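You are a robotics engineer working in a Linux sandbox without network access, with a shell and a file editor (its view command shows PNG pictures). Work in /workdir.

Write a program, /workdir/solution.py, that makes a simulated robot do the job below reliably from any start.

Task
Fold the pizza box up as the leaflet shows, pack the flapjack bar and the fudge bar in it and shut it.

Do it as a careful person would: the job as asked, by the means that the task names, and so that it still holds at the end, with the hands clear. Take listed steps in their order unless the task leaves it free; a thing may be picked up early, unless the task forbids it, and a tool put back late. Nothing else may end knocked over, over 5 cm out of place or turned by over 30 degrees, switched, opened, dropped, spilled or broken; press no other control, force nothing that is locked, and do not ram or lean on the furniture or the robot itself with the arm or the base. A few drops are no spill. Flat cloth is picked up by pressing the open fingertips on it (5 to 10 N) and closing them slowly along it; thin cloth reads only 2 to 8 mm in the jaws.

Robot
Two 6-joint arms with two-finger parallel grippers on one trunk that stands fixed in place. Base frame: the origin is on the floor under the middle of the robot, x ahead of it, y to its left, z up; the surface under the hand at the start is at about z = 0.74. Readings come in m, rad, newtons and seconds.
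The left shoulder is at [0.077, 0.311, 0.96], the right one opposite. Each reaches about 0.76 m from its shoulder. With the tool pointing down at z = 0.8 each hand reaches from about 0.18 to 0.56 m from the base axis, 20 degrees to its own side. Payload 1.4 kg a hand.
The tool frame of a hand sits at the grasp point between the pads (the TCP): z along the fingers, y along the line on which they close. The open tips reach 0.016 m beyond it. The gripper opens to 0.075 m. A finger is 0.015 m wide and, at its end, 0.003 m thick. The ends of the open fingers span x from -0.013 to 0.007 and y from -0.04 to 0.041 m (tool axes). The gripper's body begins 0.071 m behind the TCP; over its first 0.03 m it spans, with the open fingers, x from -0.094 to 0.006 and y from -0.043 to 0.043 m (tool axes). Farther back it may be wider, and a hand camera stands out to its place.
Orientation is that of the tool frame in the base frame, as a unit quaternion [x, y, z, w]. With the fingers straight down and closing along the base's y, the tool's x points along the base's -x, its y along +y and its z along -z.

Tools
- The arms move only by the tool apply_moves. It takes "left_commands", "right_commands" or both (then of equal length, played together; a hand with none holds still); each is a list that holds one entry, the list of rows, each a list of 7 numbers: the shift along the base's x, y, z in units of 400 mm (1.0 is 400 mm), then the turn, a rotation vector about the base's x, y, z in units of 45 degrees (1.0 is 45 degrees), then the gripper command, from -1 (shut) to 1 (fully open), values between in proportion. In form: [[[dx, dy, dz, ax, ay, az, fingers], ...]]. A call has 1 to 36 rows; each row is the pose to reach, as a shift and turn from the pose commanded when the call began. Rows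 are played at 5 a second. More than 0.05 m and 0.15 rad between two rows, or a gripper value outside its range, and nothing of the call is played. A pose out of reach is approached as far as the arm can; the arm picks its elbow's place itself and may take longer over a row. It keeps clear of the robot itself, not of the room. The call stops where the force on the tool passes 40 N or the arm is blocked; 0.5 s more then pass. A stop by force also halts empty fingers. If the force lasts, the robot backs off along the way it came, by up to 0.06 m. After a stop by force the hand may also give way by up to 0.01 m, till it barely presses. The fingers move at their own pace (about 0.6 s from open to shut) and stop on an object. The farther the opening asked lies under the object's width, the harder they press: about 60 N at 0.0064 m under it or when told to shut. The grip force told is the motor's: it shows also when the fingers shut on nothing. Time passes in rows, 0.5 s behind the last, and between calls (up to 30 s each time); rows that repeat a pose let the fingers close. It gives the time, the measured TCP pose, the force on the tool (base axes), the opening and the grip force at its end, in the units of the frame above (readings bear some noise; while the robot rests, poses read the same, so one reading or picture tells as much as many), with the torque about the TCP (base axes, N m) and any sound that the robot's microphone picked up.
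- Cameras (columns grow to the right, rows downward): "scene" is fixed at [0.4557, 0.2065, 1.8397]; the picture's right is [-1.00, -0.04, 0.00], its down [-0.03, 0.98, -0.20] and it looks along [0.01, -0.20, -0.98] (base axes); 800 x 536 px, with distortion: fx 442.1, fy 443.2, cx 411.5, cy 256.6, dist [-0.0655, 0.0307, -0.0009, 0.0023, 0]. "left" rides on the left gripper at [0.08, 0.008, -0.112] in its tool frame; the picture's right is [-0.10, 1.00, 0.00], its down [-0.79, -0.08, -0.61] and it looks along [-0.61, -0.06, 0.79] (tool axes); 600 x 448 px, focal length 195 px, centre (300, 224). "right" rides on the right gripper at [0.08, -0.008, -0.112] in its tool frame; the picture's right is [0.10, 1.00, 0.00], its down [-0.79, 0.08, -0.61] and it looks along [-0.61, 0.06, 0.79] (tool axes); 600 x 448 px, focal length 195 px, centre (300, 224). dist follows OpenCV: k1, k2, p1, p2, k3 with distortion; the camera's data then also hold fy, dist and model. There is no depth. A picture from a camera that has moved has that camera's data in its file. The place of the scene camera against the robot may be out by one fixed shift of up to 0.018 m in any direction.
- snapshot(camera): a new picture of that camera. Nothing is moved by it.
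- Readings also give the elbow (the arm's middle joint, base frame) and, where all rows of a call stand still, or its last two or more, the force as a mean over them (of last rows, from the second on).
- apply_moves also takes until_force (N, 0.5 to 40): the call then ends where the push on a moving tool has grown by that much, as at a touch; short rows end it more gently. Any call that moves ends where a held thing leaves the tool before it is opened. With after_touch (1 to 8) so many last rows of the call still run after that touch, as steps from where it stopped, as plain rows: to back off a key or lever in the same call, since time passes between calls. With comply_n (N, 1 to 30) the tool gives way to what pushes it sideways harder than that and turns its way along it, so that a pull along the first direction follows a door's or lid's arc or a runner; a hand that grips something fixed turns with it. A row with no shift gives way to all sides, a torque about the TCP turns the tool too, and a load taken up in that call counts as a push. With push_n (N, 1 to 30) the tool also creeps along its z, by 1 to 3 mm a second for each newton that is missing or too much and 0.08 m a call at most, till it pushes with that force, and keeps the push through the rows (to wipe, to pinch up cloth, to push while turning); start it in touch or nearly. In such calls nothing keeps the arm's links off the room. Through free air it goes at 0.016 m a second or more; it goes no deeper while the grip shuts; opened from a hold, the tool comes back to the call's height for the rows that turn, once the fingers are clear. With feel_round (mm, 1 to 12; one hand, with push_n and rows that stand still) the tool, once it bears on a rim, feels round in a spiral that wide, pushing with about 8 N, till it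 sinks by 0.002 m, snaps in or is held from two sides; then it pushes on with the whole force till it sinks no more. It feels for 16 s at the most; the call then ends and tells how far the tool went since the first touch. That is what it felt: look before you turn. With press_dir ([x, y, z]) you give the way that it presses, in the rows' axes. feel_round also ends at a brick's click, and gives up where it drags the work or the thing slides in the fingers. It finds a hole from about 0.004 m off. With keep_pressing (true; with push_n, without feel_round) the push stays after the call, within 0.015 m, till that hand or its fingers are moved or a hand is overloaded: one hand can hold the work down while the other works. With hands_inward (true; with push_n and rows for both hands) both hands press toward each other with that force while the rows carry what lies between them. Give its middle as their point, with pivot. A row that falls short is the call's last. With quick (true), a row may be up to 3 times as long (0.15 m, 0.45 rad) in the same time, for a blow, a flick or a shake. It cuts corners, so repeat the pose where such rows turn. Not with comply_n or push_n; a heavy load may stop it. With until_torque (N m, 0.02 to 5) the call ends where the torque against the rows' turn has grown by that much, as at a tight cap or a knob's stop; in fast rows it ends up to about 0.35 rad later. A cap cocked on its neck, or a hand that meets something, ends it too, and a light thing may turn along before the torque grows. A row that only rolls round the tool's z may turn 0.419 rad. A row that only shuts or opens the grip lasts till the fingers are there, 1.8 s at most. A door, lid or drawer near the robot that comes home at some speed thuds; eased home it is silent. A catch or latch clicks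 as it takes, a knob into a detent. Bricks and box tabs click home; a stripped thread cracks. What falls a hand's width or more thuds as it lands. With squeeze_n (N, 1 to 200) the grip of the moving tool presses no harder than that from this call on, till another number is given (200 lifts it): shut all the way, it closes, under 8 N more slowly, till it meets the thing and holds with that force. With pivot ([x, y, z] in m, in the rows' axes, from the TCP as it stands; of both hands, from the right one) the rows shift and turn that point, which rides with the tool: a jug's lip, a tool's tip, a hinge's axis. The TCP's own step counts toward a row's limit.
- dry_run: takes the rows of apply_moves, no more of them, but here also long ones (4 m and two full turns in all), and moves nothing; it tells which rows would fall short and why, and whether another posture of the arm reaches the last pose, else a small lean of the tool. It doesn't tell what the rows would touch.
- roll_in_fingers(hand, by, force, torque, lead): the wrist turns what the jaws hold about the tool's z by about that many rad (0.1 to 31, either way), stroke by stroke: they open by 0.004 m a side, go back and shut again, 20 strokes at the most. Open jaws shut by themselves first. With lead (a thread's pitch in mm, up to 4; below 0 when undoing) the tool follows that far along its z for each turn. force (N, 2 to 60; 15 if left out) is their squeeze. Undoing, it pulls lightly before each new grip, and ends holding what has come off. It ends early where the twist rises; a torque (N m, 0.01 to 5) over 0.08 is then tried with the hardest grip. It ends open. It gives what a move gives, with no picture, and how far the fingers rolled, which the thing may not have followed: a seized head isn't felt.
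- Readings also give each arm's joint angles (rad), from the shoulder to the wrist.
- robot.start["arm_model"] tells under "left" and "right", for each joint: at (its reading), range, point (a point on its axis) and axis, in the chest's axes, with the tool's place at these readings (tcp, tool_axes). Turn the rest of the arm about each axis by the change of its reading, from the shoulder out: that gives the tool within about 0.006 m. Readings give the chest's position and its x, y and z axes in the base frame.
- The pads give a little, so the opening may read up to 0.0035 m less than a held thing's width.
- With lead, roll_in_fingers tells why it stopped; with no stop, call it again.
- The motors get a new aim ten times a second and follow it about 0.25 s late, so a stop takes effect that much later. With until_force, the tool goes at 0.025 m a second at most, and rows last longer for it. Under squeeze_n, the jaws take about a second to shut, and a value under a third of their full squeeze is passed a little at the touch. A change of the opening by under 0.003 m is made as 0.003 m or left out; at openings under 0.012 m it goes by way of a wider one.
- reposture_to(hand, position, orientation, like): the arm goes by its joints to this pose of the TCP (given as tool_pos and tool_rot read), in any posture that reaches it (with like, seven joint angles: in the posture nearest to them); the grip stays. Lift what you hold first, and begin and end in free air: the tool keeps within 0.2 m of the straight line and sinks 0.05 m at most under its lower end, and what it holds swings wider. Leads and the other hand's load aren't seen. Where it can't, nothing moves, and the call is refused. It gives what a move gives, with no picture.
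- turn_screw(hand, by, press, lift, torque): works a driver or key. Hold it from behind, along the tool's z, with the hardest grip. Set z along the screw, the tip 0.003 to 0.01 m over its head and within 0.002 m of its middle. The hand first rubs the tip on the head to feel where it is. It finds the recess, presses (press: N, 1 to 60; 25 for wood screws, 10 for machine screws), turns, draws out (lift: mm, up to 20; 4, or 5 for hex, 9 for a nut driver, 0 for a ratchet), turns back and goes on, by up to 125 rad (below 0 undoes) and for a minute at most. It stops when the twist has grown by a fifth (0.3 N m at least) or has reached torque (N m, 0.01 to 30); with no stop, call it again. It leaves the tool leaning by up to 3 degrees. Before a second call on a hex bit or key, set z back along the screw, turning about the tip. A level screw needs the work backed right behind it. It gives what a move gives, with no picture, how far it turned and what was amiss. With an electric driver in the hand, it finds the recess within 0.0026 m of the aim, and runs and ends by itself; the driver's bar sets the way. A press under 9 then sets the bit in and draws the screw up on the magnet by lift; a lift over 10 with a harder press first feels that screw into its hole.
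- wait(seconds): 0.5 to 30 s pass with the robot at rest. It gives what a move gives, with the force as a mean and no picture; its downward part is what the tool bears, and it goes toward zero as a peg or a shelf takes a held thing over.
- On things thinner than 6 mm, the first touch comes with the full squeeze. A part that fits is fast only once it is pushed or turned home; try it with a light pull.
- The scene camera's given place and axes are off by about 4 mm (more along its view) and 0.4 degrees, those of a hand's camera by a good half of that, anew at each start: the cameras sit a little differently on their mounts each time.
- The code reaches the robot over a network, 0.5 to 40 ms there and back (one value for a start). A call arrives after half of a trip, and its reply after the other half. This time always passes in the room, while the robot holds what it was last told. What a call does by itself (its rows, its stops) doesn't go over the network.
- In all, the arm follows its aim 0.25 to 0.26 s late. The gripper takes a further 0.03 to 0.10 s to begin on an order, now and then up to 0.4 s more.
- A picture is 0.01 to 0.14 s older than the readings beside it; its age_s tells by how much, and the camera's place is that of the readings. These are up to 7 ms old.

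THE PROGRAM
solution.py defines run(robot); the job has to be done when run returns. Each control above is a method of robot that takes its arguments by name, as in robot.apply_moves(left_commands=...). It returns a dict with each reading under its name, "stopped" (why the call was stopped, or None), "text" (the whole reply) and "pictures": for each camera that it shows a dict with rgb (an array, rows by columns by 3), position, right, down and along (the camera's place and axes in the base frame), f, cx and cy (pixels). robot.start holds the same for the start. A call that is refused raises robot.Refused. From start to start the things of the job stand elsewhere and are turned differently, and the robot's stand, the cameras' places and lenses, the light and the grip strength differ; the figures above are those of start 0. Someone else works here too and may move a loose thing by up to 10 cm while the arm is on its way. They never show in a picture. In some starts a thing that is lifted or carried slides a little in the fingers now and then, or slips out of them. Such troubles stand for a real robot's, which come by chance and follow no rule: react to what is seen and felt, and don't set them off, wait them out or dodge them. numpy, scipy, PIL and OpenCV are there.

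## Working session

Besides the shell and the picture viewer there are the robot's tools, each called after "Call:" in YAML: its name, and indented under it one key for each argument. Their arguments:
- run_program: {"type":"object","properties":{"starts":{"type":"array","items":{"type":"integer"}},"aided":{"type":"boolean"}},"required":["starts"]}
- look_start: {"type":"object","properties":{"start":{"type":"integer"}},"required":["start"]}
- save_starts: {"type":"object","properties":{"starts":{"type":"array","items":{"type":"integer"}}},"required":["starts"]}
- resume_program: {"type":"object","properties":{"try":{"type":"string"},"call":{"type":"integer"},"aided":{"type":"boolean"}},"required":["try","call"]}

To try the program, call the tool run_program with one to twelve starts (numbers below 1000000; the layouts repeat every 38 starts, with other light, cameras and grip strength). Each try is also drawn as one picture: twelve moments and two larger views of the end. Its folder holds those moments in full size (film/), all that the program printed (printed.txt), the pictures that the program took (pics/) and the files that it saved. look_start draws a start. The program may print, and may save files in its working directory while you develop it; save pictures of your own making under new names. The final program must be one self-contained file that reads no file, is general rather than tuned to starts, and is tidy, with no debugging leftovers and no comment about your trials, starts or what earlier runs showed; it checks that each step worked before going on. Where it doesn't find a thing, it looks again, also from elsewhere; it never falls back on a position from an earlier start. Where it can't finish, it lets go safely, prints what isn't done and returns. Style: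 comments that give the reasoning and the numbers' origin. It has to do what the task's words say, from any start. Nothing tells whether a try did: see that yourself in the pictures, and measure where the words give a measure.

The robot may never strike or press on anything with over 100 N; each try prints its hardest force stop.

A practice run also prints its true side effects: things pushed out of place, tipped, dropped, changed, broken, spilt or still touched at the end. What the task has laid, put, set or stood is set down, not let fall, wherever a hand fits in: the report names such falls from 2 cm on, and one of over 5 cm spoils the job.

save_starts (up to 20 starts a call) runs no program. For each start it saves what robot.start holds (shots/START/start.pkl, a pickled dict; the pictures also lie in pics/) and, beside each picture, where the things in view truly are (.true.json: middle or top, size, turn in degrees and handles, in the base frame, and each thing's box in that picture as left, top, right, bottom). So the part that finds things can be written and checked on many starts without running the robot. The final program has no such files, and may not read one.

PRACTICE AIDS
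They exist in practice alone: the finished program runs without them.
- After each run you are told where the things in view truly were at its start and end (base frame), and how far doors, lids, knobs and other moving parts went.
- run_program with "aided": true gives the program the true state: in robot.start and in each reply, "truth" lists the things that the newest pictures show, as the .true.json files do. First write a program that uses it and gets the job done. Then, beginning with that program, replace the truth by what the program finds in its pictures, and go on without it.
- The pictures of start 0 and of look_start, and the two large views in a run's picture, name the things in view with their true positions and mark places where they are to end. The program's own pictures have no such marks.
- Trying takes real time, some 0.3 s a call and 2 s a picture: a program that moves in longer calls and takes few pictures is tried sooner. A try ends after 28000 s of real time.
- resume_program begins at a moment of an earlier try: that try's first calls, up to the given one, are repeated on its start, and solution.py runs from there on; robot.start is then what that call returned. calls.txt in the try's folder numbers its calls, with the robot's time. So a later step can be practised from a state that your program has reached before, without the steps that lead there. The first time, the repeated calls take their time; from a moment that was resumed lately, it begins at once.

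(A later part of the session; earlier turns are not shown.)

```bash
cd /workdir && cat src/a_base.py src/b_box.py && sed -n 1,100p src/e_move.py
```

```text
import copy
import re
from collections import Counter, namedtuple
from contextlib import suppress

import cv2
import numpy as np
from scipy.spatial.distance import cdist
from scipy.spatial.transform import Rotation

X, Y, Z = np.eye(3)
TABLE = 740.0


def turn(vec):
    """Rotation matrix of a rotation vector in radians."""
    return cv2.Rodrigues(np.array(vec, float))[0]


def rot(axis, degrees):
    return turn(np.asarray(axis, float) * np.radians(degrees))


def rotvec(R):
    return Rotation.from_matrix(R).as_rotvec()


def unit(v):
    return np.asarray(v, float) / (np.linalg.norm(v) + 1e-12)


def cross(a, b):
    return np.array([a[1] * b[2] - a[2] * b[1], a[2] * b[0] - a[0] * b[2], a[0] * b[1] - a[1] * b[0]])


def heading(degrees):
    return np.array([np.cos(np.radians(degrees)), np.sin(np.radians(degrees)), 0.0])


def azimuth(v):
    return np.degrees(np.arctan2(v[1], v[0]))


def wrap(degrees):
    return (degrees + 180) % 360 - 180


def ramp(x, a, b):
    t = np.clip((x - a) / (b - a), 0, 1)
    return t * t * (3 - 2 * t)


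# ---------------------------------------------------------------- the arms
# Link lengths and joint ranges are those of robot.start["arm_model"].
HANDS = ('left', 'right')
SIDE = {'left': 1, 'right': -1}
UPPER, FORE, FORE_BEND, WRIST = 264.0, 252.3, 0.2401, 73.7
TOOL = np.array([44.0, 0.0, 166.6])
Q_LOW = np.array([-2.58, -1.536, 0.40, -1.536, 0.035, -2.059])
Q_HIGH = np.array([2.58, 2.059, 3.054, 1.536, 3.107, 2.059])
STRAIGHT = Q_LOW[2] + 0.025
TIP = np.array([4.0, 0.0, 16.0])
OPEN = 75.0


def shoulder(hand):
    return np.array([60.0, 300.0 * SIDE[hand], 960.0])


def forward(hand, q):
    """TCP, tool axes, and a point on and the axis of each joint."""
    s = -SIDE[hand]
    out = np.array([np.cos(s * q[0]), np.sin(s * q[0]), 0.0])
    side = np.array([-out[1], out[0], 0.0])

    def link(a):
        return np.sin(a) * out + np.cos(a) * Z

    p0 = shoulder(hand)
    p1 = p0 + 20 * out
    p2 = p1 + UPPER * link(q[1])
    p3 = p2 + FORE * link(q[1] + q[2] - FORE_BEND)
    a = q[1] + q[2] + q[3]
    p4 = p3 + WRIST * link(a)
    x0 = link(a + np.pi / 2)
    b, c = s * (q[4] - np.pi / 2), s * q[5]
    z = np.cos(b) * link(a) - np.sin(b) * side
    y0 = np.cos(b) * side + np.sin(b) * link(a)
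    R = np.array([np.cos(c) * x0 + np.sin(c) * y0, np.cos(c) * y0 - np.sin(c) * x0, z]).T
    return p4 + R @ TOOL, R, np.array([p0, p1, p2, p3, p4, p4]), np.array([s * Z, side, side, side, s * x0, s * z])


def inverse(hand, p, R):
    """Joint angles for a TCP pose, elbow up; out of reach, the arm points at it with the elbow as straight as it goes."""
    s = -SIDE[hand]
    w = p - R @ TOOL - shoulder(hand)
    az = np.arctan2(w[1], w[0])
    out = np.array([np.cos(az), np.sin(az), 0.0])
    z = R[:, 2]
    b = np.arcsin(np.clip(z[1] * out[0] - z[0] * out[1], -1, 1))
    a = np.arctan2(z @ out, z[2]) % (2 * np.pi)
    r, h = np.hypot(w[0], w[1]) - 20 - WRIST * np.sin(a), w[2] - WRIST * np.cos(a)
    e = np.arccos(np.clip((r * r + h * h - UPPER ** 2 - FORE ** 2) / (2 * UPPER * FORE), -1, np.cos(STRAIGHT - FORE_BEND)))
    q1 = np.arctan2(r, h) - np.arctan2(FORE * np.sin(e), UPPER + FORE * np.cos(e))
    x0 = np.cos(a) * out - np.sin(a) * Z
    c = np.arctan2(R[:, 0] @ cross(z, x0), R[:, 0] @ x0)
    return np.array([s * az, q1, e + FORE_BEND, a - q1 - e - FORE_BEND, np.pi / 2 - s * b, s * c])


def joint_margin(q):
    return float(np.minimum(q - Q_LOW, Q_HIGH - q).min())


def weight_torque(points, axes, R):
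    """Torque (N m) of the links' weight on joints 2 to 5, from rough link masses."""
    torque = np.zeros(6)
    for kg, at, n in ((1.3, (points[1] + points[2]) / 2, 2), (1.0, (points[2] + points[3]) / 2, 3),
                      (0.45, points[4], 4), (0.9, points[4] + 70 * R[:, 2], 5)):
        d = at - points[:n]
        torque[:n] -= 9.81e-3 * kg * (axes[:n, 0] * d[:, 1] - axes[:n, 1] * d[:, 0])
    return torque[1:5]


def pointing(az, tilt=0.0, roll=0.0):
    """Tool axes: fingers leaning `tilt` degrees from straight down toward azimuth `az`, then rolled."""
    return rot(Z, az) @ rot(Y, -tilt) @ np.diag([-1.0, 1.0, -1.0]) @ rot(Z, -roll)
THICK=2.6
def mirror(poly): return [(u,-v) for u,v in poly][::-1]
def sym(half): return half+mirror(half)
_side=[(88.2,86.6),(88.2,139.6),(-88.2,139.6),(-88.2,86.6)]
_ear=[(88.2,89.5),(148.2,89.5),(148.2,127),(129.5,137),(88.2,137)]
_bear=[(-u,v) for u,v in _ear][::-1]
_wing=[(-150,82),(-153,93),(-163,105),(-180,119),(-199,127.3),(-294,127.3),(-309,82)]
PANELS={
 'base':(None,(0,0),(1,0),sym([(91.6,86.6),(-91.6,86.6)])),
 'front':('base',(91.6,0),(1,0),sym([(144.6,87),(91.6,87)])),
 'top':('front',(144.6,0),(1,0),sym([(151.5,83.5),(144.6,83.5)])),
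 'inner':('top',(151.5,0),(1,0),sym([(203.8,81),(151.5,83.5)])),
 'back':('base',(-91.6,0),(-1,0),sym([(-91.6,87),(-144.6,87)])),
 'lid':('back',(-144.6,0),(-1,0),sym([(-144.6,82),(-317.6,82)])),
 'flap':('lid',(-317.6,0),(-1,0),sym([(-317.6,77),(-362.5,64.5)])),
}
for _end,_outline,_sign in(('+',list,1),('-',mirror,-1)):
    PANELS['side'+_end]=('base',(0,86.6*_sign),(0,_sign),_outline(_side))
    PANELS['fear'+_end]=('side'+_end,(88.2,0),(1,0),_outline(_ear))
    PANELS['bear'+_end]=('side'+_end,(-88.2,0),(-1,0),_outline(_bear))
    PANELS['wing'+_end]=('lid',(0,82*_sign),(0,_sign),_outline(_wing))
NAMES=list(PANELS); HINGES=NAMES[1:]
def frames(ang):
    "pose of each panel in box frame (mm); flat coordinates have z=0 in the card's middle"
    F={'base':(np.eye(3),np.array([0,0,THICK/2]))}
    for n in HINGES:
        par,p,d,_=PANELS[n]; a=np.radians(ang.get(n,0)); c,s=np.cos(a),np.sin(a)
        d=np.array([*d,0.]); z=np.array([0,0,1.]); p=np.array([*p,0.])
        R=np.eye(3)+(c-1)*(np.outer(d,d)+np.outer(z,z))+s*(np.outer(z,d)-np.outer(d,z))
        Rp,tp=F[par]; F[n]=(Rp@R,tp+Rp@(p-R@p))
    return F
def _samples(step=5.):
    out=[]
    for i,n in enumerate(NAMES):
        P=np.array(PANELS[n][3],float)
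        for a,b in zip(P,np.roll(P,-1,0)):
            L=np.linalg.norm(b-a); t=(b-a)/L; k=max(1,int(L/step))
            for s in (np.arange(k)+0.5)/k: out.append([i,*(a+(b-a)*s),t[0],t[1]])
    return np.array(out)
SAMP=_samples()
POLY=[np.array(PANELS[n][3],float) for n in NAMES]
def cam_of(pic):
    U,_,V=np.linalg.svd(np.c_[pic['right'],pic['down'],pic['along']]); return np.array(pic['position'],float),U@V
def pix(pic,d):
    z=np.maximum(d[...,2],1e-6); x=d[...,0]/z; y=d[...,1]/z
    if 'dist' in pic:
        k1,k2,p1,p2,k3=pic['dist']; r2=np.minimum(x*x+y*y,2); k=1+k1*r2+k2*r2*r2+k3*r2**3
        x,y=x*k+2*p1*x*y+p2*(r2+2*x*x),y*k+p1*(r2+2*y*y)+2*p2*x*y
    return np.stack([pic['f']*x+pic['cx']-0.5,pic.get('fy',pic['f'])*y+pic['cy']-0.5],-1)
def hits(F,o,D):
    "ray parameter at which rays o+t*D meet each panel (inf: miss)"
    out=np.full((len(NAMES),len(D)),np.inf)
    for i,n in enumerate(NAMES):
        R,t=F[n]; ol=(o-t)@R; Dl=D@R; s=-ol[2]/np.where(abs(Dl[:,2])<1e-9,1e-9,Dl[:,2])
        q=ol[:2]+s[:,None]*Dl[:,:2]; P=POLY[i]; E=np.roll(P,-1,0)-P
        ins=((q[:,None,1]-P[:,1])*E[:,0]-(q[:,None,0]-P[:,0])*E[:,1]>=0).all(1)&(s>0)
        out[i,ins]=s[ins]
    return out
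FRICTION=np.radians([0.27,0.8,0.5,0.4,0.47,0.45])
STIFF=np.array([80,80,80,40,10,10.])
OTHER={'left':'right','right':'left'}
DICE=np.random.default_rng(0)
class Stuck(Exception):
    """A step can't go on as planned."""
class Lost(Stuck):
    """The box isn't where or as it was believed to be."""
class Pt:
    """A way point: tool point `at` is at p; R tool axes; w opening; f force the tool is to put on things; grip: opening asked for"""
    def __init__(s,p,R,w,at=TIP,f=(0,0,0),grip=None):
        s.R=R; s.w=w; s.at=np.array(at,float); s.f=np.array(f,float); s.tcp=np.array(p,float)-R@s.at; s.grip=w if grip is None else grip
    def point(s,at=None): return s.tcp+s.R@(s.at if at is None else at)
    def but(s,shift=(0,0,0),w=None,f=None,grip=None):
        return Pt(s.point()+shift,s.R,s.w if w is None else w,s.at,s.f if f is None else f,grip if grip is not None or w is not None else s.grip)
def between(a,b,step,spin=6.):
    pa,pb=a.point(b.at),b.point(); d=rotvec(b.R@a.R.T)
    n=max(1,int(np.ceil(max(np.linalg.norm(pb-pa)/step,np.linalg.norm(b.tcp-a.tcp)/36,np.degrees(np.linalg.norm(d))/spin,np.linalg.norm(b.f-a.f)/6,abs(b.w-a.w)/max(step*1.5,6))-1e-6)))
    return [Pt(pa+(pb-pa)*t,turn(d*t)@a.R,a.w+(b.w-a.w)*t,b.at,a.f+(b.f-a.f)*t,a.grip+(b.grip-a.grip)*t) for t in np.arange(1,n+1)/n]
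def pose_of(h,q,w): return Pt(*forward(h,q)[:2],w,np.zeros(3))
def rest_pose(h,swing=20): return Pt(shoulder(h)+heading(swing*SIDE[h])*215+Z*15,pointing(swing*SIDE[h]),OPEN)
def pressing(h,q,pt):
    """How far the joints' aims must lie beyond q, so that the soft arm puts the way point's force on things."""
    p,R,pts,ax=forward(h,q); return np.cross(ax,p+R@pt.at-pts)@pt.f/1000/STIFF
def stretch(q): return (UPPER+FORE)*np.cos((q[2]-FORE_BEND)/2)
def ease(q):
    """Room left in the joints, in mm of the same worth as clearance. The wrist sags by some degrees, and the arm gives way when more than 502 mm are asked for between shoulder and wrist."""
    return float(min(150*min((np.minimum(q-Q_LOW,Q_HIGH-q)-[0.05,0.05,0,0.1,0.15,0.1]).min(),2.45-q[2]),2*(502-stretch(q))))
MOST_LAG=0.17
SHORT=r'(left|right) hand out of reach[^:]*: row (\d+).*?short by ([\d.]+) m and ([\d.]+) rad'
class Body:
    def __init__(s,robot):
        s.robot=robot; s.last=robot.start; s.est=Belief(robot.start); s.room=None
        s.cmd={h:s.read(h) for h in HANDS}; s.aim={h:s.here(h) for h in HANDS}
        s.lead={h:np.zeros(6) for h in HANDS}; s.bias={h:np.zeros(6) for h in HANDS}; s.fric={h:FRICTION.copy() for h in HANDS}
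        s.q={h:inverse(h,*s.read(h)) for h in HANDS}; s.lost=set(); s.holding={}; s.cargo={}; s.clicks=s.overloads=0
        s.tries=Counter(); s.setbacks=Counter(); s.cleared=set(); s.packed={}; s.locked=s.back_folded=False; s.doubts=s.outcomes=(); s.checked=False; s.err=s.eye=None
    def read(s,h): return np.array(s.last[h+'_tool_pos'])*1000,Rotation.from_quat(s.last[h+'_tool_rot']).as_matrix()
    def width(s,h): return s.last[h+'_width']*1000
    def here(s,h):
        p,R=s.est.true(h,*s.read(h)); return Pt(p,R,min(s.width(h),OPEN),np.zeros(3))
    def balls(s,h,pt=None):
        pt=pt or s.aim[h]; return arm_balls(h,inverse(h,pt.tcp,pt.R),pt.w)
    def bulk(s,h,*pts):
        """An arm as an obstacle to the other one. The robot's own check goes by the poses that are asked for, so these count too."""
        postures=[]
        for pt in pts or [s.aim[h]]: motor=s.est.joints(h,pt.tcp,pt.R,1); postures+=[s.balls(h,pt),arm_balls(h,motor+pressing(h,motor,pt),pt.w)]
        return obstacle(*postures)
    def spare(s,h,pt,card,touch=None,other=None,bar=None):
        q=inverse(h,pt.tcp,pt.R)
        if ease(q)<-40 or q[2]<STRAIGHT+1e-6: return min(ease(q),-28)-np.linalg.norm(forward(h,q)[0]-pt.tcp)
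        motor=s.est.joints(h,pt.tcp,pt.R,1)
        if ease(motor)<-15: return ease(motor)
        lag=pressing(h,motor,pt) if pt.f.any() else np.zeros(6)
        return min(ease(motor),500*(MOST_LAG-abs(lag[1])),s.clearance(arm_balls(h,q,pt.w),arm_balls(h,motor+lag,pt.w),card,touch,other,bar))
    def clearance(s,true,asked,card,touch=None,other=None,bar=None):
        room=min(s.room.spare(true,card,touch,bar),(beyond(asked,CHEST[None])[:,0]-RADII).min()-4)
        return room if other is None else min(room,apart(true,other)-6,apart(asked,other)-10)
    def path(s,h,pts,step=30.,spin=6.):
        out=[s.aim[h]]
        for p in pts: out+=between(out[-1],p,step,spin)
        return out[1:]
    def row(s,h,pt):
        q=s.est.joints(h,pt.tcp,pt.R); s.lead[h]=np.clip(s.lead[h]+(q-s.q[h])/0.003,-1,1); s.q[h]=q
        lag=pressing(h,q,pt); lag/=max(abs(lag[1])/(MOST_LAG-0.008),1)
        p,R,_,_=forward(h,np.clip(q+lag+s.fric[h]*s.lead[h]+s.bias[h],Q_LOW+0.02,Q_HIGH-0.02))
        return p,R,pt
    def play(s,paths,free=False,again=0,carry_on=False,**kw):
        rows={h:[s.row(h,p) for p in v] for h,v in paths.items()}; n=max(len(v) for v in rows.values())
        rows={h:v+v[-1:]*(n-len(v)) for h,v in rows.items()}
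        i=shortfalls=0
        while i<n:
            out=[]; index=[]; prev={h:s.cmd[h] for h in rows}
            while i<n:
                d={h:(rows[h][i][0]-prev[h][0],rotvec(rows[h][i][1]@prev[h][1].T)) for h in rows}
                k=int(max(max(np.linalg.norm(a)/48,np.linalg.norm(b)/0.144) for a,b in d.values()))+1
                if out and (len(out)+k>36 or any(np.trace(rows[h][i][1]@s.cmd[h][1].T)<-0.7 for h in rows)): break
                for t in np.arange(1,k+1)/k: out.append({h:(prev[h][0]+d[h][0]*t,turn(d[h][1]*t)@prev[h][1],rows[h][i][2]) for h in rows})
                prev={h:rows[h][i][:2] for h in rows}; index+=[i]*k; i+=1
            args={h+'_commands':[[[*((r[h][0]-s.cmd[h][0])/400).tolist(),*(rotvec(r[h][1]@s.cmd[h][1].T)/(np.pi/4)).tolist(),float(np.clip(2*r[h][2].grip/OPEN-1,-1,1))] for r in out]] for h in rows}
            was={h:s.read(h) for h in rows}
            s.last=s.robot.apply_moves(**args,**kw); s.note()
            short={h:(int(k),1000*float(far),float(turned)) for h,k,far,turned in re.findall(SHORT,s.last['text'])}
            end=min([len(out)]+[k for k,_,_ in short.values()])
            for h in rows:
                before=out[end-2][h] if end>1 else s.cmd[h]; s.cmd[h]=out[end-1][h][:2]; s.aim[h]=out[end-1][h][2]; p,R=s.read(h)
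                s.est.moved(h,np.linalg.norm(p-was[h][0])/120+np.linalg.norm(rotvec(R@was[h][1].T))/0.7+0.03)
                if h in short:
                    s.lost.add(h); (p,R),(_,far,turned)=s.cmd[h],short[h]
                    s.cmd[h]=(p+unit(before[0]-p)*far,turn(unit(rotvec(before[1]@R.T))*turned)@R)
            if s.last['stopped']:
                for h in rows: s.cmd[h]=s.read(h); s.halt(h)
                at=re.search(r'row (\d+)',s.last['stopped'])
                if not(again and at and ('limit' in s.last['stopped'] or carry_on and 'left the tool' in s.last['stopped'])): return False
                again-=1; i=index[min(int(at.group(1)),len(index))-1]
            elif short:
                shortfalls+=1; i=index[end-1]+1
                if shortfalls>10 or max(far for _,far,_ in short.values())>(25 if i==n else 50):
                    for h in rows: s.halt(h)
                    raise Stuck('an arm cannot follow its way')
```

```bash
cd /workdir && cat src/g_place.py src/d_room.py src/e_watch.py
```

```text
# ---------------------------------------------------------------- moving the box about
SIDES=('side+','side-')
def wall_pose(st,name,h,sign,along,pitch,slant,w=30,up=0):
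    """The jaws astride a standing wall, 17 mm down from its top."""
    a=st.ang[name]; return Jaws(st,name,h,sign,along,pitch).pose(0,arc(36,a)+[0,up],a-90+slant,w)
def handles(st): return [n for n in SIDES if st.ang[n]>50]
def plan_shift(b,st,goal,draws=100):
    """The best grip on a side wall for the way to the goal, or for as much of it as one grip can do."""
    here=place_of(st); best=(-np.inf,)
    for part in(1,0.7,0.45,0.25):
        states=[st,placed(st,here+way(here,goal)*part)]; cards=[Card(s) for s in states]
        def score(name,*how):
            keys=[(wall_pose(s,name,*how,up=up),c,(name,)) for up in(0,45) for s,c in zip(states,cards)]
            return rate(b,how[0],keys)-0.05*abs(how[3])-0.25*abs(how[4])-0.03*abs(how[2])
        value,how=search(score,handles(st),list(HANDS),[1,-1],(-55,55),(-45,45),(-15,20),draws=2*draws)
        best=max(best,(min(value,3)+part,how,part),key=lambda f:f[0])
        if value>3: break
    return best
def drag(b,h,start,end,press,above=14):
    """Come down from `above`, and slide the fingertips along with this press. Returns how far they went."""
    shift=follow(b,h,[start.but(Z*above)],step=14); push=(0.55*unit(end.point()-start.point())-Z)*press
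    down=start.but(shift*0.7,f=-Z*press); b.go(h,down,down,step=6); before=b.here(h).point(start.at); rep(b,h,'on')
    last=end.but(shift*0.7,f=push); b.go(h,down.but(f=push),last,last,step=12); behind=(end.point()-b.here(h).point(end.at))*[1,1,0]
    if 8<np.linalg.norm(behind)<35: b.go(h,*[last.but(behind)]*2,step=8)
    moved=b.here(h).point(start.at)-before; rep(b,h,'dragged')
    b.go(h,b.here(h).but(Z*5,w=0),b.here(h).but(Z*60,w=0),step=14); return moved
def plan_slide(b,st,goal,draws=100):
    """The flat blank is slid by the middle of its area, 65 mm behind the middle of the floor, so that it hardly turns."""
    there=placed(st,[*goal[:2],place_of(st)[2]]); cards=[Card(st),Card(there)]
    def score(h,u,v,*lean):
        keys=[(hold_pose(s,h,u,v,0,*lean,up=up),c,('base','back')) for up in(0,50) for s,c in zip((st,there),cards)]
        return rate(b,h,keys)-0.05*np.hypot(*lean[:2])-0.01*abs(lean[2])-0.1*np.hypot(u+65,v)
    return *search(score,list(HANDS),(-120,0),(-50,50),(-20,45),(-30,30),(-100,100),draws=2*draws),there
def slide_blank(b,goal):
    value,(h,u,v,*lean),there=plan_slide(b,b.est.box(),goal); log('slide',I(place_of(b.est.box())),'->',I(goal),'%.0f'%value,h,I([u,v,*lean]))
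    if value<-8: raise Stuck('no hand can slide the blank')
    make_way(b,OTHER[h]); b.travel(h,hold_pose(b.est.box(),h,u,v,0,*lean,up=60)); st=observe(b,h)
    b.outcomes=({},); moved=drag(b,h,*(hold_pose(s,h,u,v,0,*lean) for s in(st,there)),9)
    b.est.locate(place_of(st)+moved*[1,1,0],12); review(b,h)
def shift_box(b,goal):
    """Slide the box to the goal by a side wall."""
    if not handles(b.est.box()): return slide_blank(b,goal)
    for _ in range(4):
        st=b.est.box()
        if np.linalg.norm(way(place_of(st),goal)*[1,1,3])<20: return
        value,how,part=plan_shift(b,st,goal); h=how[1]; log('shift',I(place_of(st)),'->',I(goal),fmt((value,how)),how[0],part)
        if value<-8: raise Stuck('no hand can take the box by a wall')
        make_way(b,OTHER[h]); let_go(b,h); b.travel(h,wall_pose(st,*how,w=45,up=45))
        st=observe(b,h); here=place_of(st); change=way(here,goal)*part; grasp=wall_pose(st,*how); shut=grasp.but(w=0)
        b.go(h,wall_pose(st,*how,w=45,up=45),grasp,step=14,free=True); b.play({h:between(grasp,shut,4)+[shut]*3},squeeze_n=12); rep(b,h,'grasp')
        states=[placed(st,here+change*t) for t in np.linspace(0,1,int(np.linalg.norm(change*[1,1,4])/14)+2)]
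        b.outcomes=({},); arrived=b.play({h:[wall_pose(s,*how,w=0,up=4) for s in states]+[wall_pose(states[-1],*how,w=0)]*2}); rep(b,h,'there')
        end=states[-1] if arrived else min(states,key=lambda s:np.linalg.norm(wall_pose(s,*how).tcp-b.here(h).tcp))
        b.go(h,wall_pose(end,*how,w=30),wall_pose(end,*how,w=45,up=45),step=12,squeeze_n=200,again=1,carry_on=True)
        b.est.locate(place_of(end),7); review(b,h)
def rim_points(st):
    """Points along all edges of the card, in the box's own frame."""
    F=frames(st.ang); return np.array([F[NAMES[int(i)]][1]+F[NAMES[int(i)]][0][:,:2]@(u,v) for i,u,v,_,_ in SAMP[::4]])
def elbow_room(b,points,place):
    """How far (mm) the card at this place keeps from the chest, the leaflet and each bar, and from hanging too far over the table's edge."""
    P=points@rot(Z,place[2]).T+[*place[:2],TABLE]; solid=beyond(P,b.room.solids()).min(0); edge=b.room.on_table(P)
    return np.r_[solid-[10,20,10,10][:len(solid)],edge.min()+65,edge[points[:,0]>-95].min()+25]
def find_place(b,st,step,now):
    """A place to which the box can be slid and where the step has more room than `now`. The likeliest places are tried first."""
    here=place_of(st); points=rim_points(st); tight=np.minimum(elbow_room(b,points,here)-3,0); best=(now+4,None); tried=[]
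    places=PLACES if handles(st) else PLACES[PLACES[:,2]==60]*[1,1,0]+here*Z
    for place in places[np.argsort(step.unease(places)+(0.01 if handles(st) else 0.1)*np.linalg.norm((places-here)*[1,1,2],axis=1))]:
        if any(np.linalg.norm((place-p)*[1,1,2.5])<38 for p in tried+[here]) or elbow_room(b,points,place).min()<0: continue
        if any((elbow_room(b,points,here+way(here,place)*t)<tight).any() for t in(0.5,0.25,0.75,0.12,0.37,0.62,0.87)): continue
        tried.append(place); best=max(best,(step.plan(b,placed(st,place),70)[0],place),key=lambda f:f[0])
        if best[0]>=step.good+3*(len(tried)<5) and best[1] is not None or len(tried)>=16: break
    log('  places',len(tried),'best %.0f'%best[0])
    return best[1]
PLACES=np.stack(np.meshgrid(np.arange(320,581,15.),np.arange(-230,101,15.),np.arange(15,126,7.5)),-1).reshape(-1,3)
def unease(u,middle,spread):
    """Ranks places by how far the box's point `u` along its length, and its heading, are from the middle of a region where the planners find most room."""
    def rank(places):
        a=np.radians(places[:,2]); return (((places+u*np.c_[np.cos(a),np.sin(a),0*a]-middle)/spread)**2).sum(1)
    return rank
FOR_TRAY,FOR_BACK,FOR_WINGS,FOR_LID=unease(0,(415,-70,75),(45,110,40)),unease(-340,(355,-280,78),(45,70,18)),unease(-240,(365,-150,55),(40,70,28)),unease(0,(430,-50,90),(80,120,15))
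# ---------------------------------------------------------------- what the arms must keep clear of
def _hand_balls():
    balls=[]
    for z,x0,x1,r in((14,-4,3,2),(7,-7,2,2.7),(-1,-11,1,3.7),(-10,-18,0,5),(-20,-27,-1,6),(-31,-44,-2,7.5),(-43,-72,-4,9),(-57,-84,-6,12)):
        for x in np.linspace(x0,x1,int((x1-x0)/(1.5*r+3))+2): balls+=[(x,s*r,z,r,s) for s in(1,-1)]
    balls+=[(x,s*19,-55,8,s) for x in(-89,-1) for s in(1,-1)]+[(x,y,-74,15,0) for x in(-80,-57,-33,-10) for y in(-28,0,28)]
    balls+=[(-44,0,z,29,0) for z in(-105,-128,-150)]+[(x,0,-124,8,0) for x in(0,18,36,54)]+[(86,0,-121,21,0)]
    return np.array(balls,float)
BALLS=_hand_balls()
# link (upper arm, forearm, wrist), offsets across it, to its side and along it from its far joint, radius
LINKS=np.array([(0,-10,0,-198,45),(0,-10,0,-132,45),(0,-10,0,-66,45),(0,-12,0,5,62),(1,-58,0,-240,55),(1,-44,37,-211,47),(1,-44,-37,-211,47),(1,-47,0,-190,40),(1,-35,0,-145,33),
                (1,-24,0,-100,33),(1,-12,0,-55,37),(1,0,0,-3,48),(2,-4,0,-54,46),(2,-8,0,0,31),(2,-44,0,7,28),(2,-70,0,-19,32),(2,-72,0,9,31)])
LINK_R=LINKS[:,4]
RADII=np.r_[BALLS[:,3],LINK_R]
FINGER=np.r_[BALLS[:,4],LINK_R*0]
DEPTH=np.r_[16-BALLS[:,2],LINK_R*0+300]
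BIG=(RADII>=7.5)|(DEPTH<3)
def arm_balls(h,q,w):
    p,R,pts,ax=forward(h,q); c=BALLS[:,:3].copy(); c[:,1]+=BALLS[:,4]*w/2
    along=np.diff(pts[1:5],axis=0)/[[UPPER],[FORE],[WRIST]]; x,y,_=ax[1]; across=along@[[0,0,-y],[0,0,x],[y,-x,0]]; k=LINKS[:,0]
    return np.vstack([p+c@R.T,pts[2+k]+across[k]*LINKS[:,1:2]+ax[1]*LINKS[:,2:3]+along[k]*LINKS[:,3:4]])
def obstacle(*arms):
    """The larger balls of an arm in one or more postures, as rows of x, y, z and radius."""
    return np.vstack([np.c_[P,RADII][BIG] for P in arms])
def apart(P,other): return float(((cdist(P[BIG],other[:,:3])-other[:,3]).min(1)-RADII[BIG]).min())
def block(centre,yaw,half):
    """The six faces of an upright block, as rows of outward normal and offset."""
    N=np.r_[rot(Z,yaw).T,-rot(Z,yaw).T]; return np.c_[N,-N@centre-np.r_[half,half]]
def beyond(P,faces):
    """Distance of points from solids given by their faces (one column for each solid); negative within."""
    e=(P@faces[...,:3].reshape(-1,3).T+faces[...,3].ravel()).reshape(*P.shape[:-1],-1,6)
    return np.sqrt((np.maximum(e,0)**2).sum(-1))+np.minimum(e.max(-1),0)
CHEST=block([0,0,829],0,[162,420,29])
def _edges():
    out=np.zeros((len(POLY),8,3)); out[:,:,2]=-1e3
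    for i,P in enumerate(POLY):
        E=np.roll(P,-1,0)-P; n=np.c_[E[:,1],-E[:,0]]/np.linalg.norm(E,axis=1)[:,None]; out[i,:len(P)]=np.c_[n,-(n*P).sum(1)]
    return out
EDGES=_edges()
class Card:
    """The box in one state, ready for distance checks."""
    def __init__(s,state):
        F=state.frames(); s.R=np.array([F[n][0] for n in NAMES]); s.t=np.array([F[n][1] for n in NAMES])
    def gaps(s,P):
        L=(P[None]-s.t[:,None])@s.R
        out=np.maximum((L[...,:2]@EDGES[:,:,:2].transpose(0,2,1)+EDGES[:,None,:,2]).max(2),0)
        return np.hypot(out,L[...,2])-THICK/2
SOFT=FINGER!=0
CARD_MARGIN=RADII+np.where(DEPTH>200,14,np.where(SOFT,3,8))
class Room:
    """The table's near edge (heading of its inward normal, distance), the leaflet and the bars (x, y, heading)."""
    def __init__(s,edge,leaflet,bars):
        s.edge,s.leaflet,s.bars=edge,leaflet,bars; s.cache={}; s.keep_out=[]
    def on_table(s,P): return P@heading(s.edge[0])-s.edge[1]
    def solids(s,but=None):
        """The faces of the chest, the leaflet and the bars."""
        key=tuple(tuple(place) for n,place in s.bars.items() if n!=but)
        if key not in s.cache:
            foot=np.array([*s.leaflet[:2],TABLE]); back=heading(s.leaflet[2]); stand=block(foot+100*back,s.leaflet[2],[100,SHEET[0]/2,SHEET[2]])
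            slope=unit(Z*SHEET[1]-back*SHEET[2]); stand[3]=[*slope,-slope@foot]
            s.cache[key]=np.array([CHEST,stand]+[block([x,y,TABLE],yaw,[BAR[0]/2,BAR[1]/2,BAR[2]+THICK]) for x,y,yaw in key])
        return np.array([*s.cache[key],*s.keep_out]) if s.keep_out else s.cache[key]
    def spare(s,P,card,touch=None,bar=None):
        """The least clearance (mm) beyond what errors of pose may use up. With `touch`, the fingers may meet the table and those panels."""
        gaps=card.gaps(P)-CARD_MARGIN; table=P[:,2]-TABLE-RADII-10*~SOFT
        if touch is not None:
            for n in touch: gaps[NAMES.index(n),SOFT]=np.inf
            table[DEPTH<25]=np.inf
        solid=(beyond(P,s.solids(bar))-RADII[:,None]).min(0)
        return float(min(gaps.min(),table.min(),(solid-[14,20,6,6,6][:len(solid)]).min()))
# ---------------------------------------------------------------- keeping track of the box
CAMERA,GAZES=np.array([80.,0,-112]),np.array([unit(v) for v in([-0.2,0,0.98],[-0.33,0.4,0.87],[-0.33,-0.4,0.87])])
WIDE=(30,20,12,8,5,4,3)
def place_of(st): return np.array([*st.c[:2],azimuth(st.R[:,0])])
def placed(st,place): return State([*place[:2],TABLE],rot(Z,place[2]),st.ang)
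def way(a,b):
    """The change of place and heading from a to b."""
    return np.array([b[0]-a[0],b[1]-a[1],wrap(b[2]-a[2])])
def leaning(h,p,tilt,side,roll):
    """Tool axes at p: fingers tilted away from the shoulder, tilted sideways, and rolled."""
    az=azimuth(p-shoulder(h)); return rot(heading(az),side)@pointing(az,tilt,roll)
def observe(b,camera,steady=True,options=({},)):
    """Take a picture and bring the belief up to date. Each option gives the ranges that some creases may now have; the one that fits best is taken.
    With `steady`, a box that has moved ends the step, whose plan no longer holds."""
    before=b.est.box(); vw=b.look(camera); b.eye=vw.p; prior=b.est; prior.loosen(creases=0.7); found=[]
    for wide in(False,True):
        for ranges in(*options,*(d for d in b.doubts if d not in options)):
            est=copy.deepcopy(prior)
            for name,(low,high) in ranges.items(): est.expect(name,(low+high)/2,(high-low)/4.5+1)
            if wide: est.loosen(place=15,yaw=5,creases=5)
            seen=est.see(vw,WIDE,tries=8) if wide else est.see(vw)
            found.append((vw.score if seen else -1e6*(1+(seen is False))-len(found),seen,est))
            if seen and vw.share>0.88 and vw.miss<0.07*vw.count: break
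        _,seen,b.est=max(found,key=lambda f:f[0])
        if seen is not False: break
    record(b,vw,seen); st=b.est.box()
    if seen is False: raise Lost('the box is not as expected')
    if steady and np.linalg.norm(way(place_of(before),place_of(st))*[1,1,3])>25: raise Stuck('the box has moved')
    if steady and max(abs(st.ang[n]-before.ang[n]) for n in HINGES)>25: raise Stuck('a crease has given way')
    return st
def go_to_view(b,h,target,rolls=(-100,100),eyes=(),near=None):
    """Bring the hand's camera to where the target shows above the fingers, away from the places in `eyes`, or near a given one."""
    card=Card(b.est.box()); other=b.bulk(OTHER[h])
    def pose(dx,dy,z,*lean):
        p=np.array([target[0]+dx,target[1]+dy,TABLE+z]); return Pt(p,leaning(h,p,*lean),OPEN)
    def score(*x):
        pt=pose(*x); eye=pt.point(CAMERA); sight=(target-eye)@pt.R; off=np.degrees(np.arccos(min((GAZES[:1 if near is None else 3]@unit(sight)).max(),1)))
        novel=min([np.linalg.norm(eye-e) for e in eyes]+[150]) if near is None else -2*np.linalg.norm(eye-near)
        return min(b.spare(h,pt,card,None,other),22)-0.25*max(off-8,0)-0.5*max(off-16,0)*(near is not None)-0.04*abs(np.linalg.norm(sight)-220)-0.05*np.hypot(*x[3:5])+0.08*novel
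    b.travel(h,pose(*search(score,(-200,200),(-200,200),(70,190),(-15,45),(-25,25),rolls)[1]))
def panel_middle(st,name):
    R,t=st.frames()[name]; return t+R[:,:2]@POLY[NAMES.index(name)].mean(0)
def review(b,h):
    """See which of the outcomes (options as for observe) a step has had; look from elsewhere while a crease is unclear."""
    options=b.outcomes or({},); b.est.loosen(place=6,yaw=2,creases=1.5); eyes=[]; st=observe(b,h,False,options); b.outcomes=()
    for _ in range(4):
        unsure=[n for n in options[0] if b.est.doubt(n)>(4 if len(eyes)<2 else 7) and n!='top']
        if not unsure: break
        eyes.append(b.eye); go_to_view(b,h,panel_middle(st,max(unsure,key=b.est.doubt)),eyes=eyes); st=observe(b,h,False)
    return st
def take_stock(b):
    """See what has come of a step that was broken off."""
    target=panel_middle(b.est.box(),next(iter(b.outcomes[0]),'base')); h='left' if target[1]>0 else 'right'
    b.travel(OTHER[h],rest_pose(OTHER[h])); go_to_view(b,h,target); b.est.loosen(place=10,yaw=4); review(b,h)
def scene_views(b):
    """Pictures of the scene camera, with the arms swung further aside each time, as they may hide what is looked for."""
    for swing in(20,65,-10):
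        for h in HANDS:
            pt=rest_pose(h,swing)
            if np.linalg.norm(b.aim[h].tcp-pt.tcp)>5: b.go(h,pt,free=True)
        yield b.look('scene')
def calibrate(b,hands=HANDS):
    """Two pictures of the box with the wrist rolled either way tell a hand's errors from its camera's."""
    views=[]
    for h in hands:
        for rolls in((-75,-30),(30,75)):
            st=b.est.box(); go_to_view(b,h,st.c+st.R[:,0]*(50 if h=='left' else -60),rolls); views.append(b.look(h)); b.est.see(views[-1],WIDE,tries=10); record(b,views[-1],None)
        b.travel(h,rest_pose(h))
    return views
def survey(b):
    """Find the blank, the bars, the leaflet and the table's edge."""
    finders={'blank':(0.6,lambda vw:find_box(vw,b.est.box(),np.arange(0,360,8))),'leaflet':(0.9,find_leaflet),**{n:(0.5,lambda vw,n=n:find_bar(vw,n)) for n in BARS}}
    found={n:(-np.inf,) for n in finders}; views=[]; b.est.locate((400,-130,0),30)
    for vw in scene_views(b):
        views.append(vw)
        for n,(enough,find) in finders.items():
            if found[n][0]<enough: found[n]=max(found[n],find(vw))
        if all(found[n][0]>=finders[n][0] for n in finders): break
    log('survey',len(views),*('%s %.2f %s'%(n[:4],v[0],I(v[1:])) for n,v in found.items()))
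    views+=[b.look(h) for h in HANDS]
    if found['blank'][0]<0.15: found['blank']=max(map(finders['blank'][1],views[-2:]))
    if found['blank'][0]<0.15: raise Stuck('the blank was not found')
    b.est.locate(found['blank'][1:],8)
    b.room=Room(find_edge(views)[1:],found['leaflet'][1:],{n:found[n][1:] for n in BARS if found[n][0]>0.25})
    b.est.see(views[-3]); record(b,views[-3],None); views=views[:-2]+calibrate(b); b.room.edge=find_edge(views)[1:]; log('edge',I(b.room.edge))
    for n in list(b.room.bars): b.room.bars[n]=max(find_bar(b.est.view('scene',vw.pic,None),n) for vw in views if vw.name=='scene')[1:]
def refind(b):
    """With the arms out of the way, find the box wherever it has got to, then see it from near."""
    st=b.est.box(); best=(-np.inf,)
    for vw in scene_views(b):
        for ranges in(*(b.outcomes or[{}]),*b.doubts):
            guess=st.copy(); guess.ang.update({n:np.mean(r) for n,r in ranges.items()})
            best=max(best,(*find_box(vw,guess,place_of(st)[2]+np.arange(-48,49,8)),ranges),key=lambda f:f[0])
        if best[0]>0.5: break
    log('refind %.2f'%best[0],I(best[1:4]),best[4])
    for n,free in zip(HINGES,b.est.free):
        low,high=best[4].get(n,(st.ang[n]-7,st.ang[n]+7))
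        if free and abs(low+high)>6: b.est.expect(n,(low+high)/2,(high-low)/4.5+1)
    if best[0]>0.1: b.est.locate(best[1:4],8)
    calibrate(b,['right'])
```

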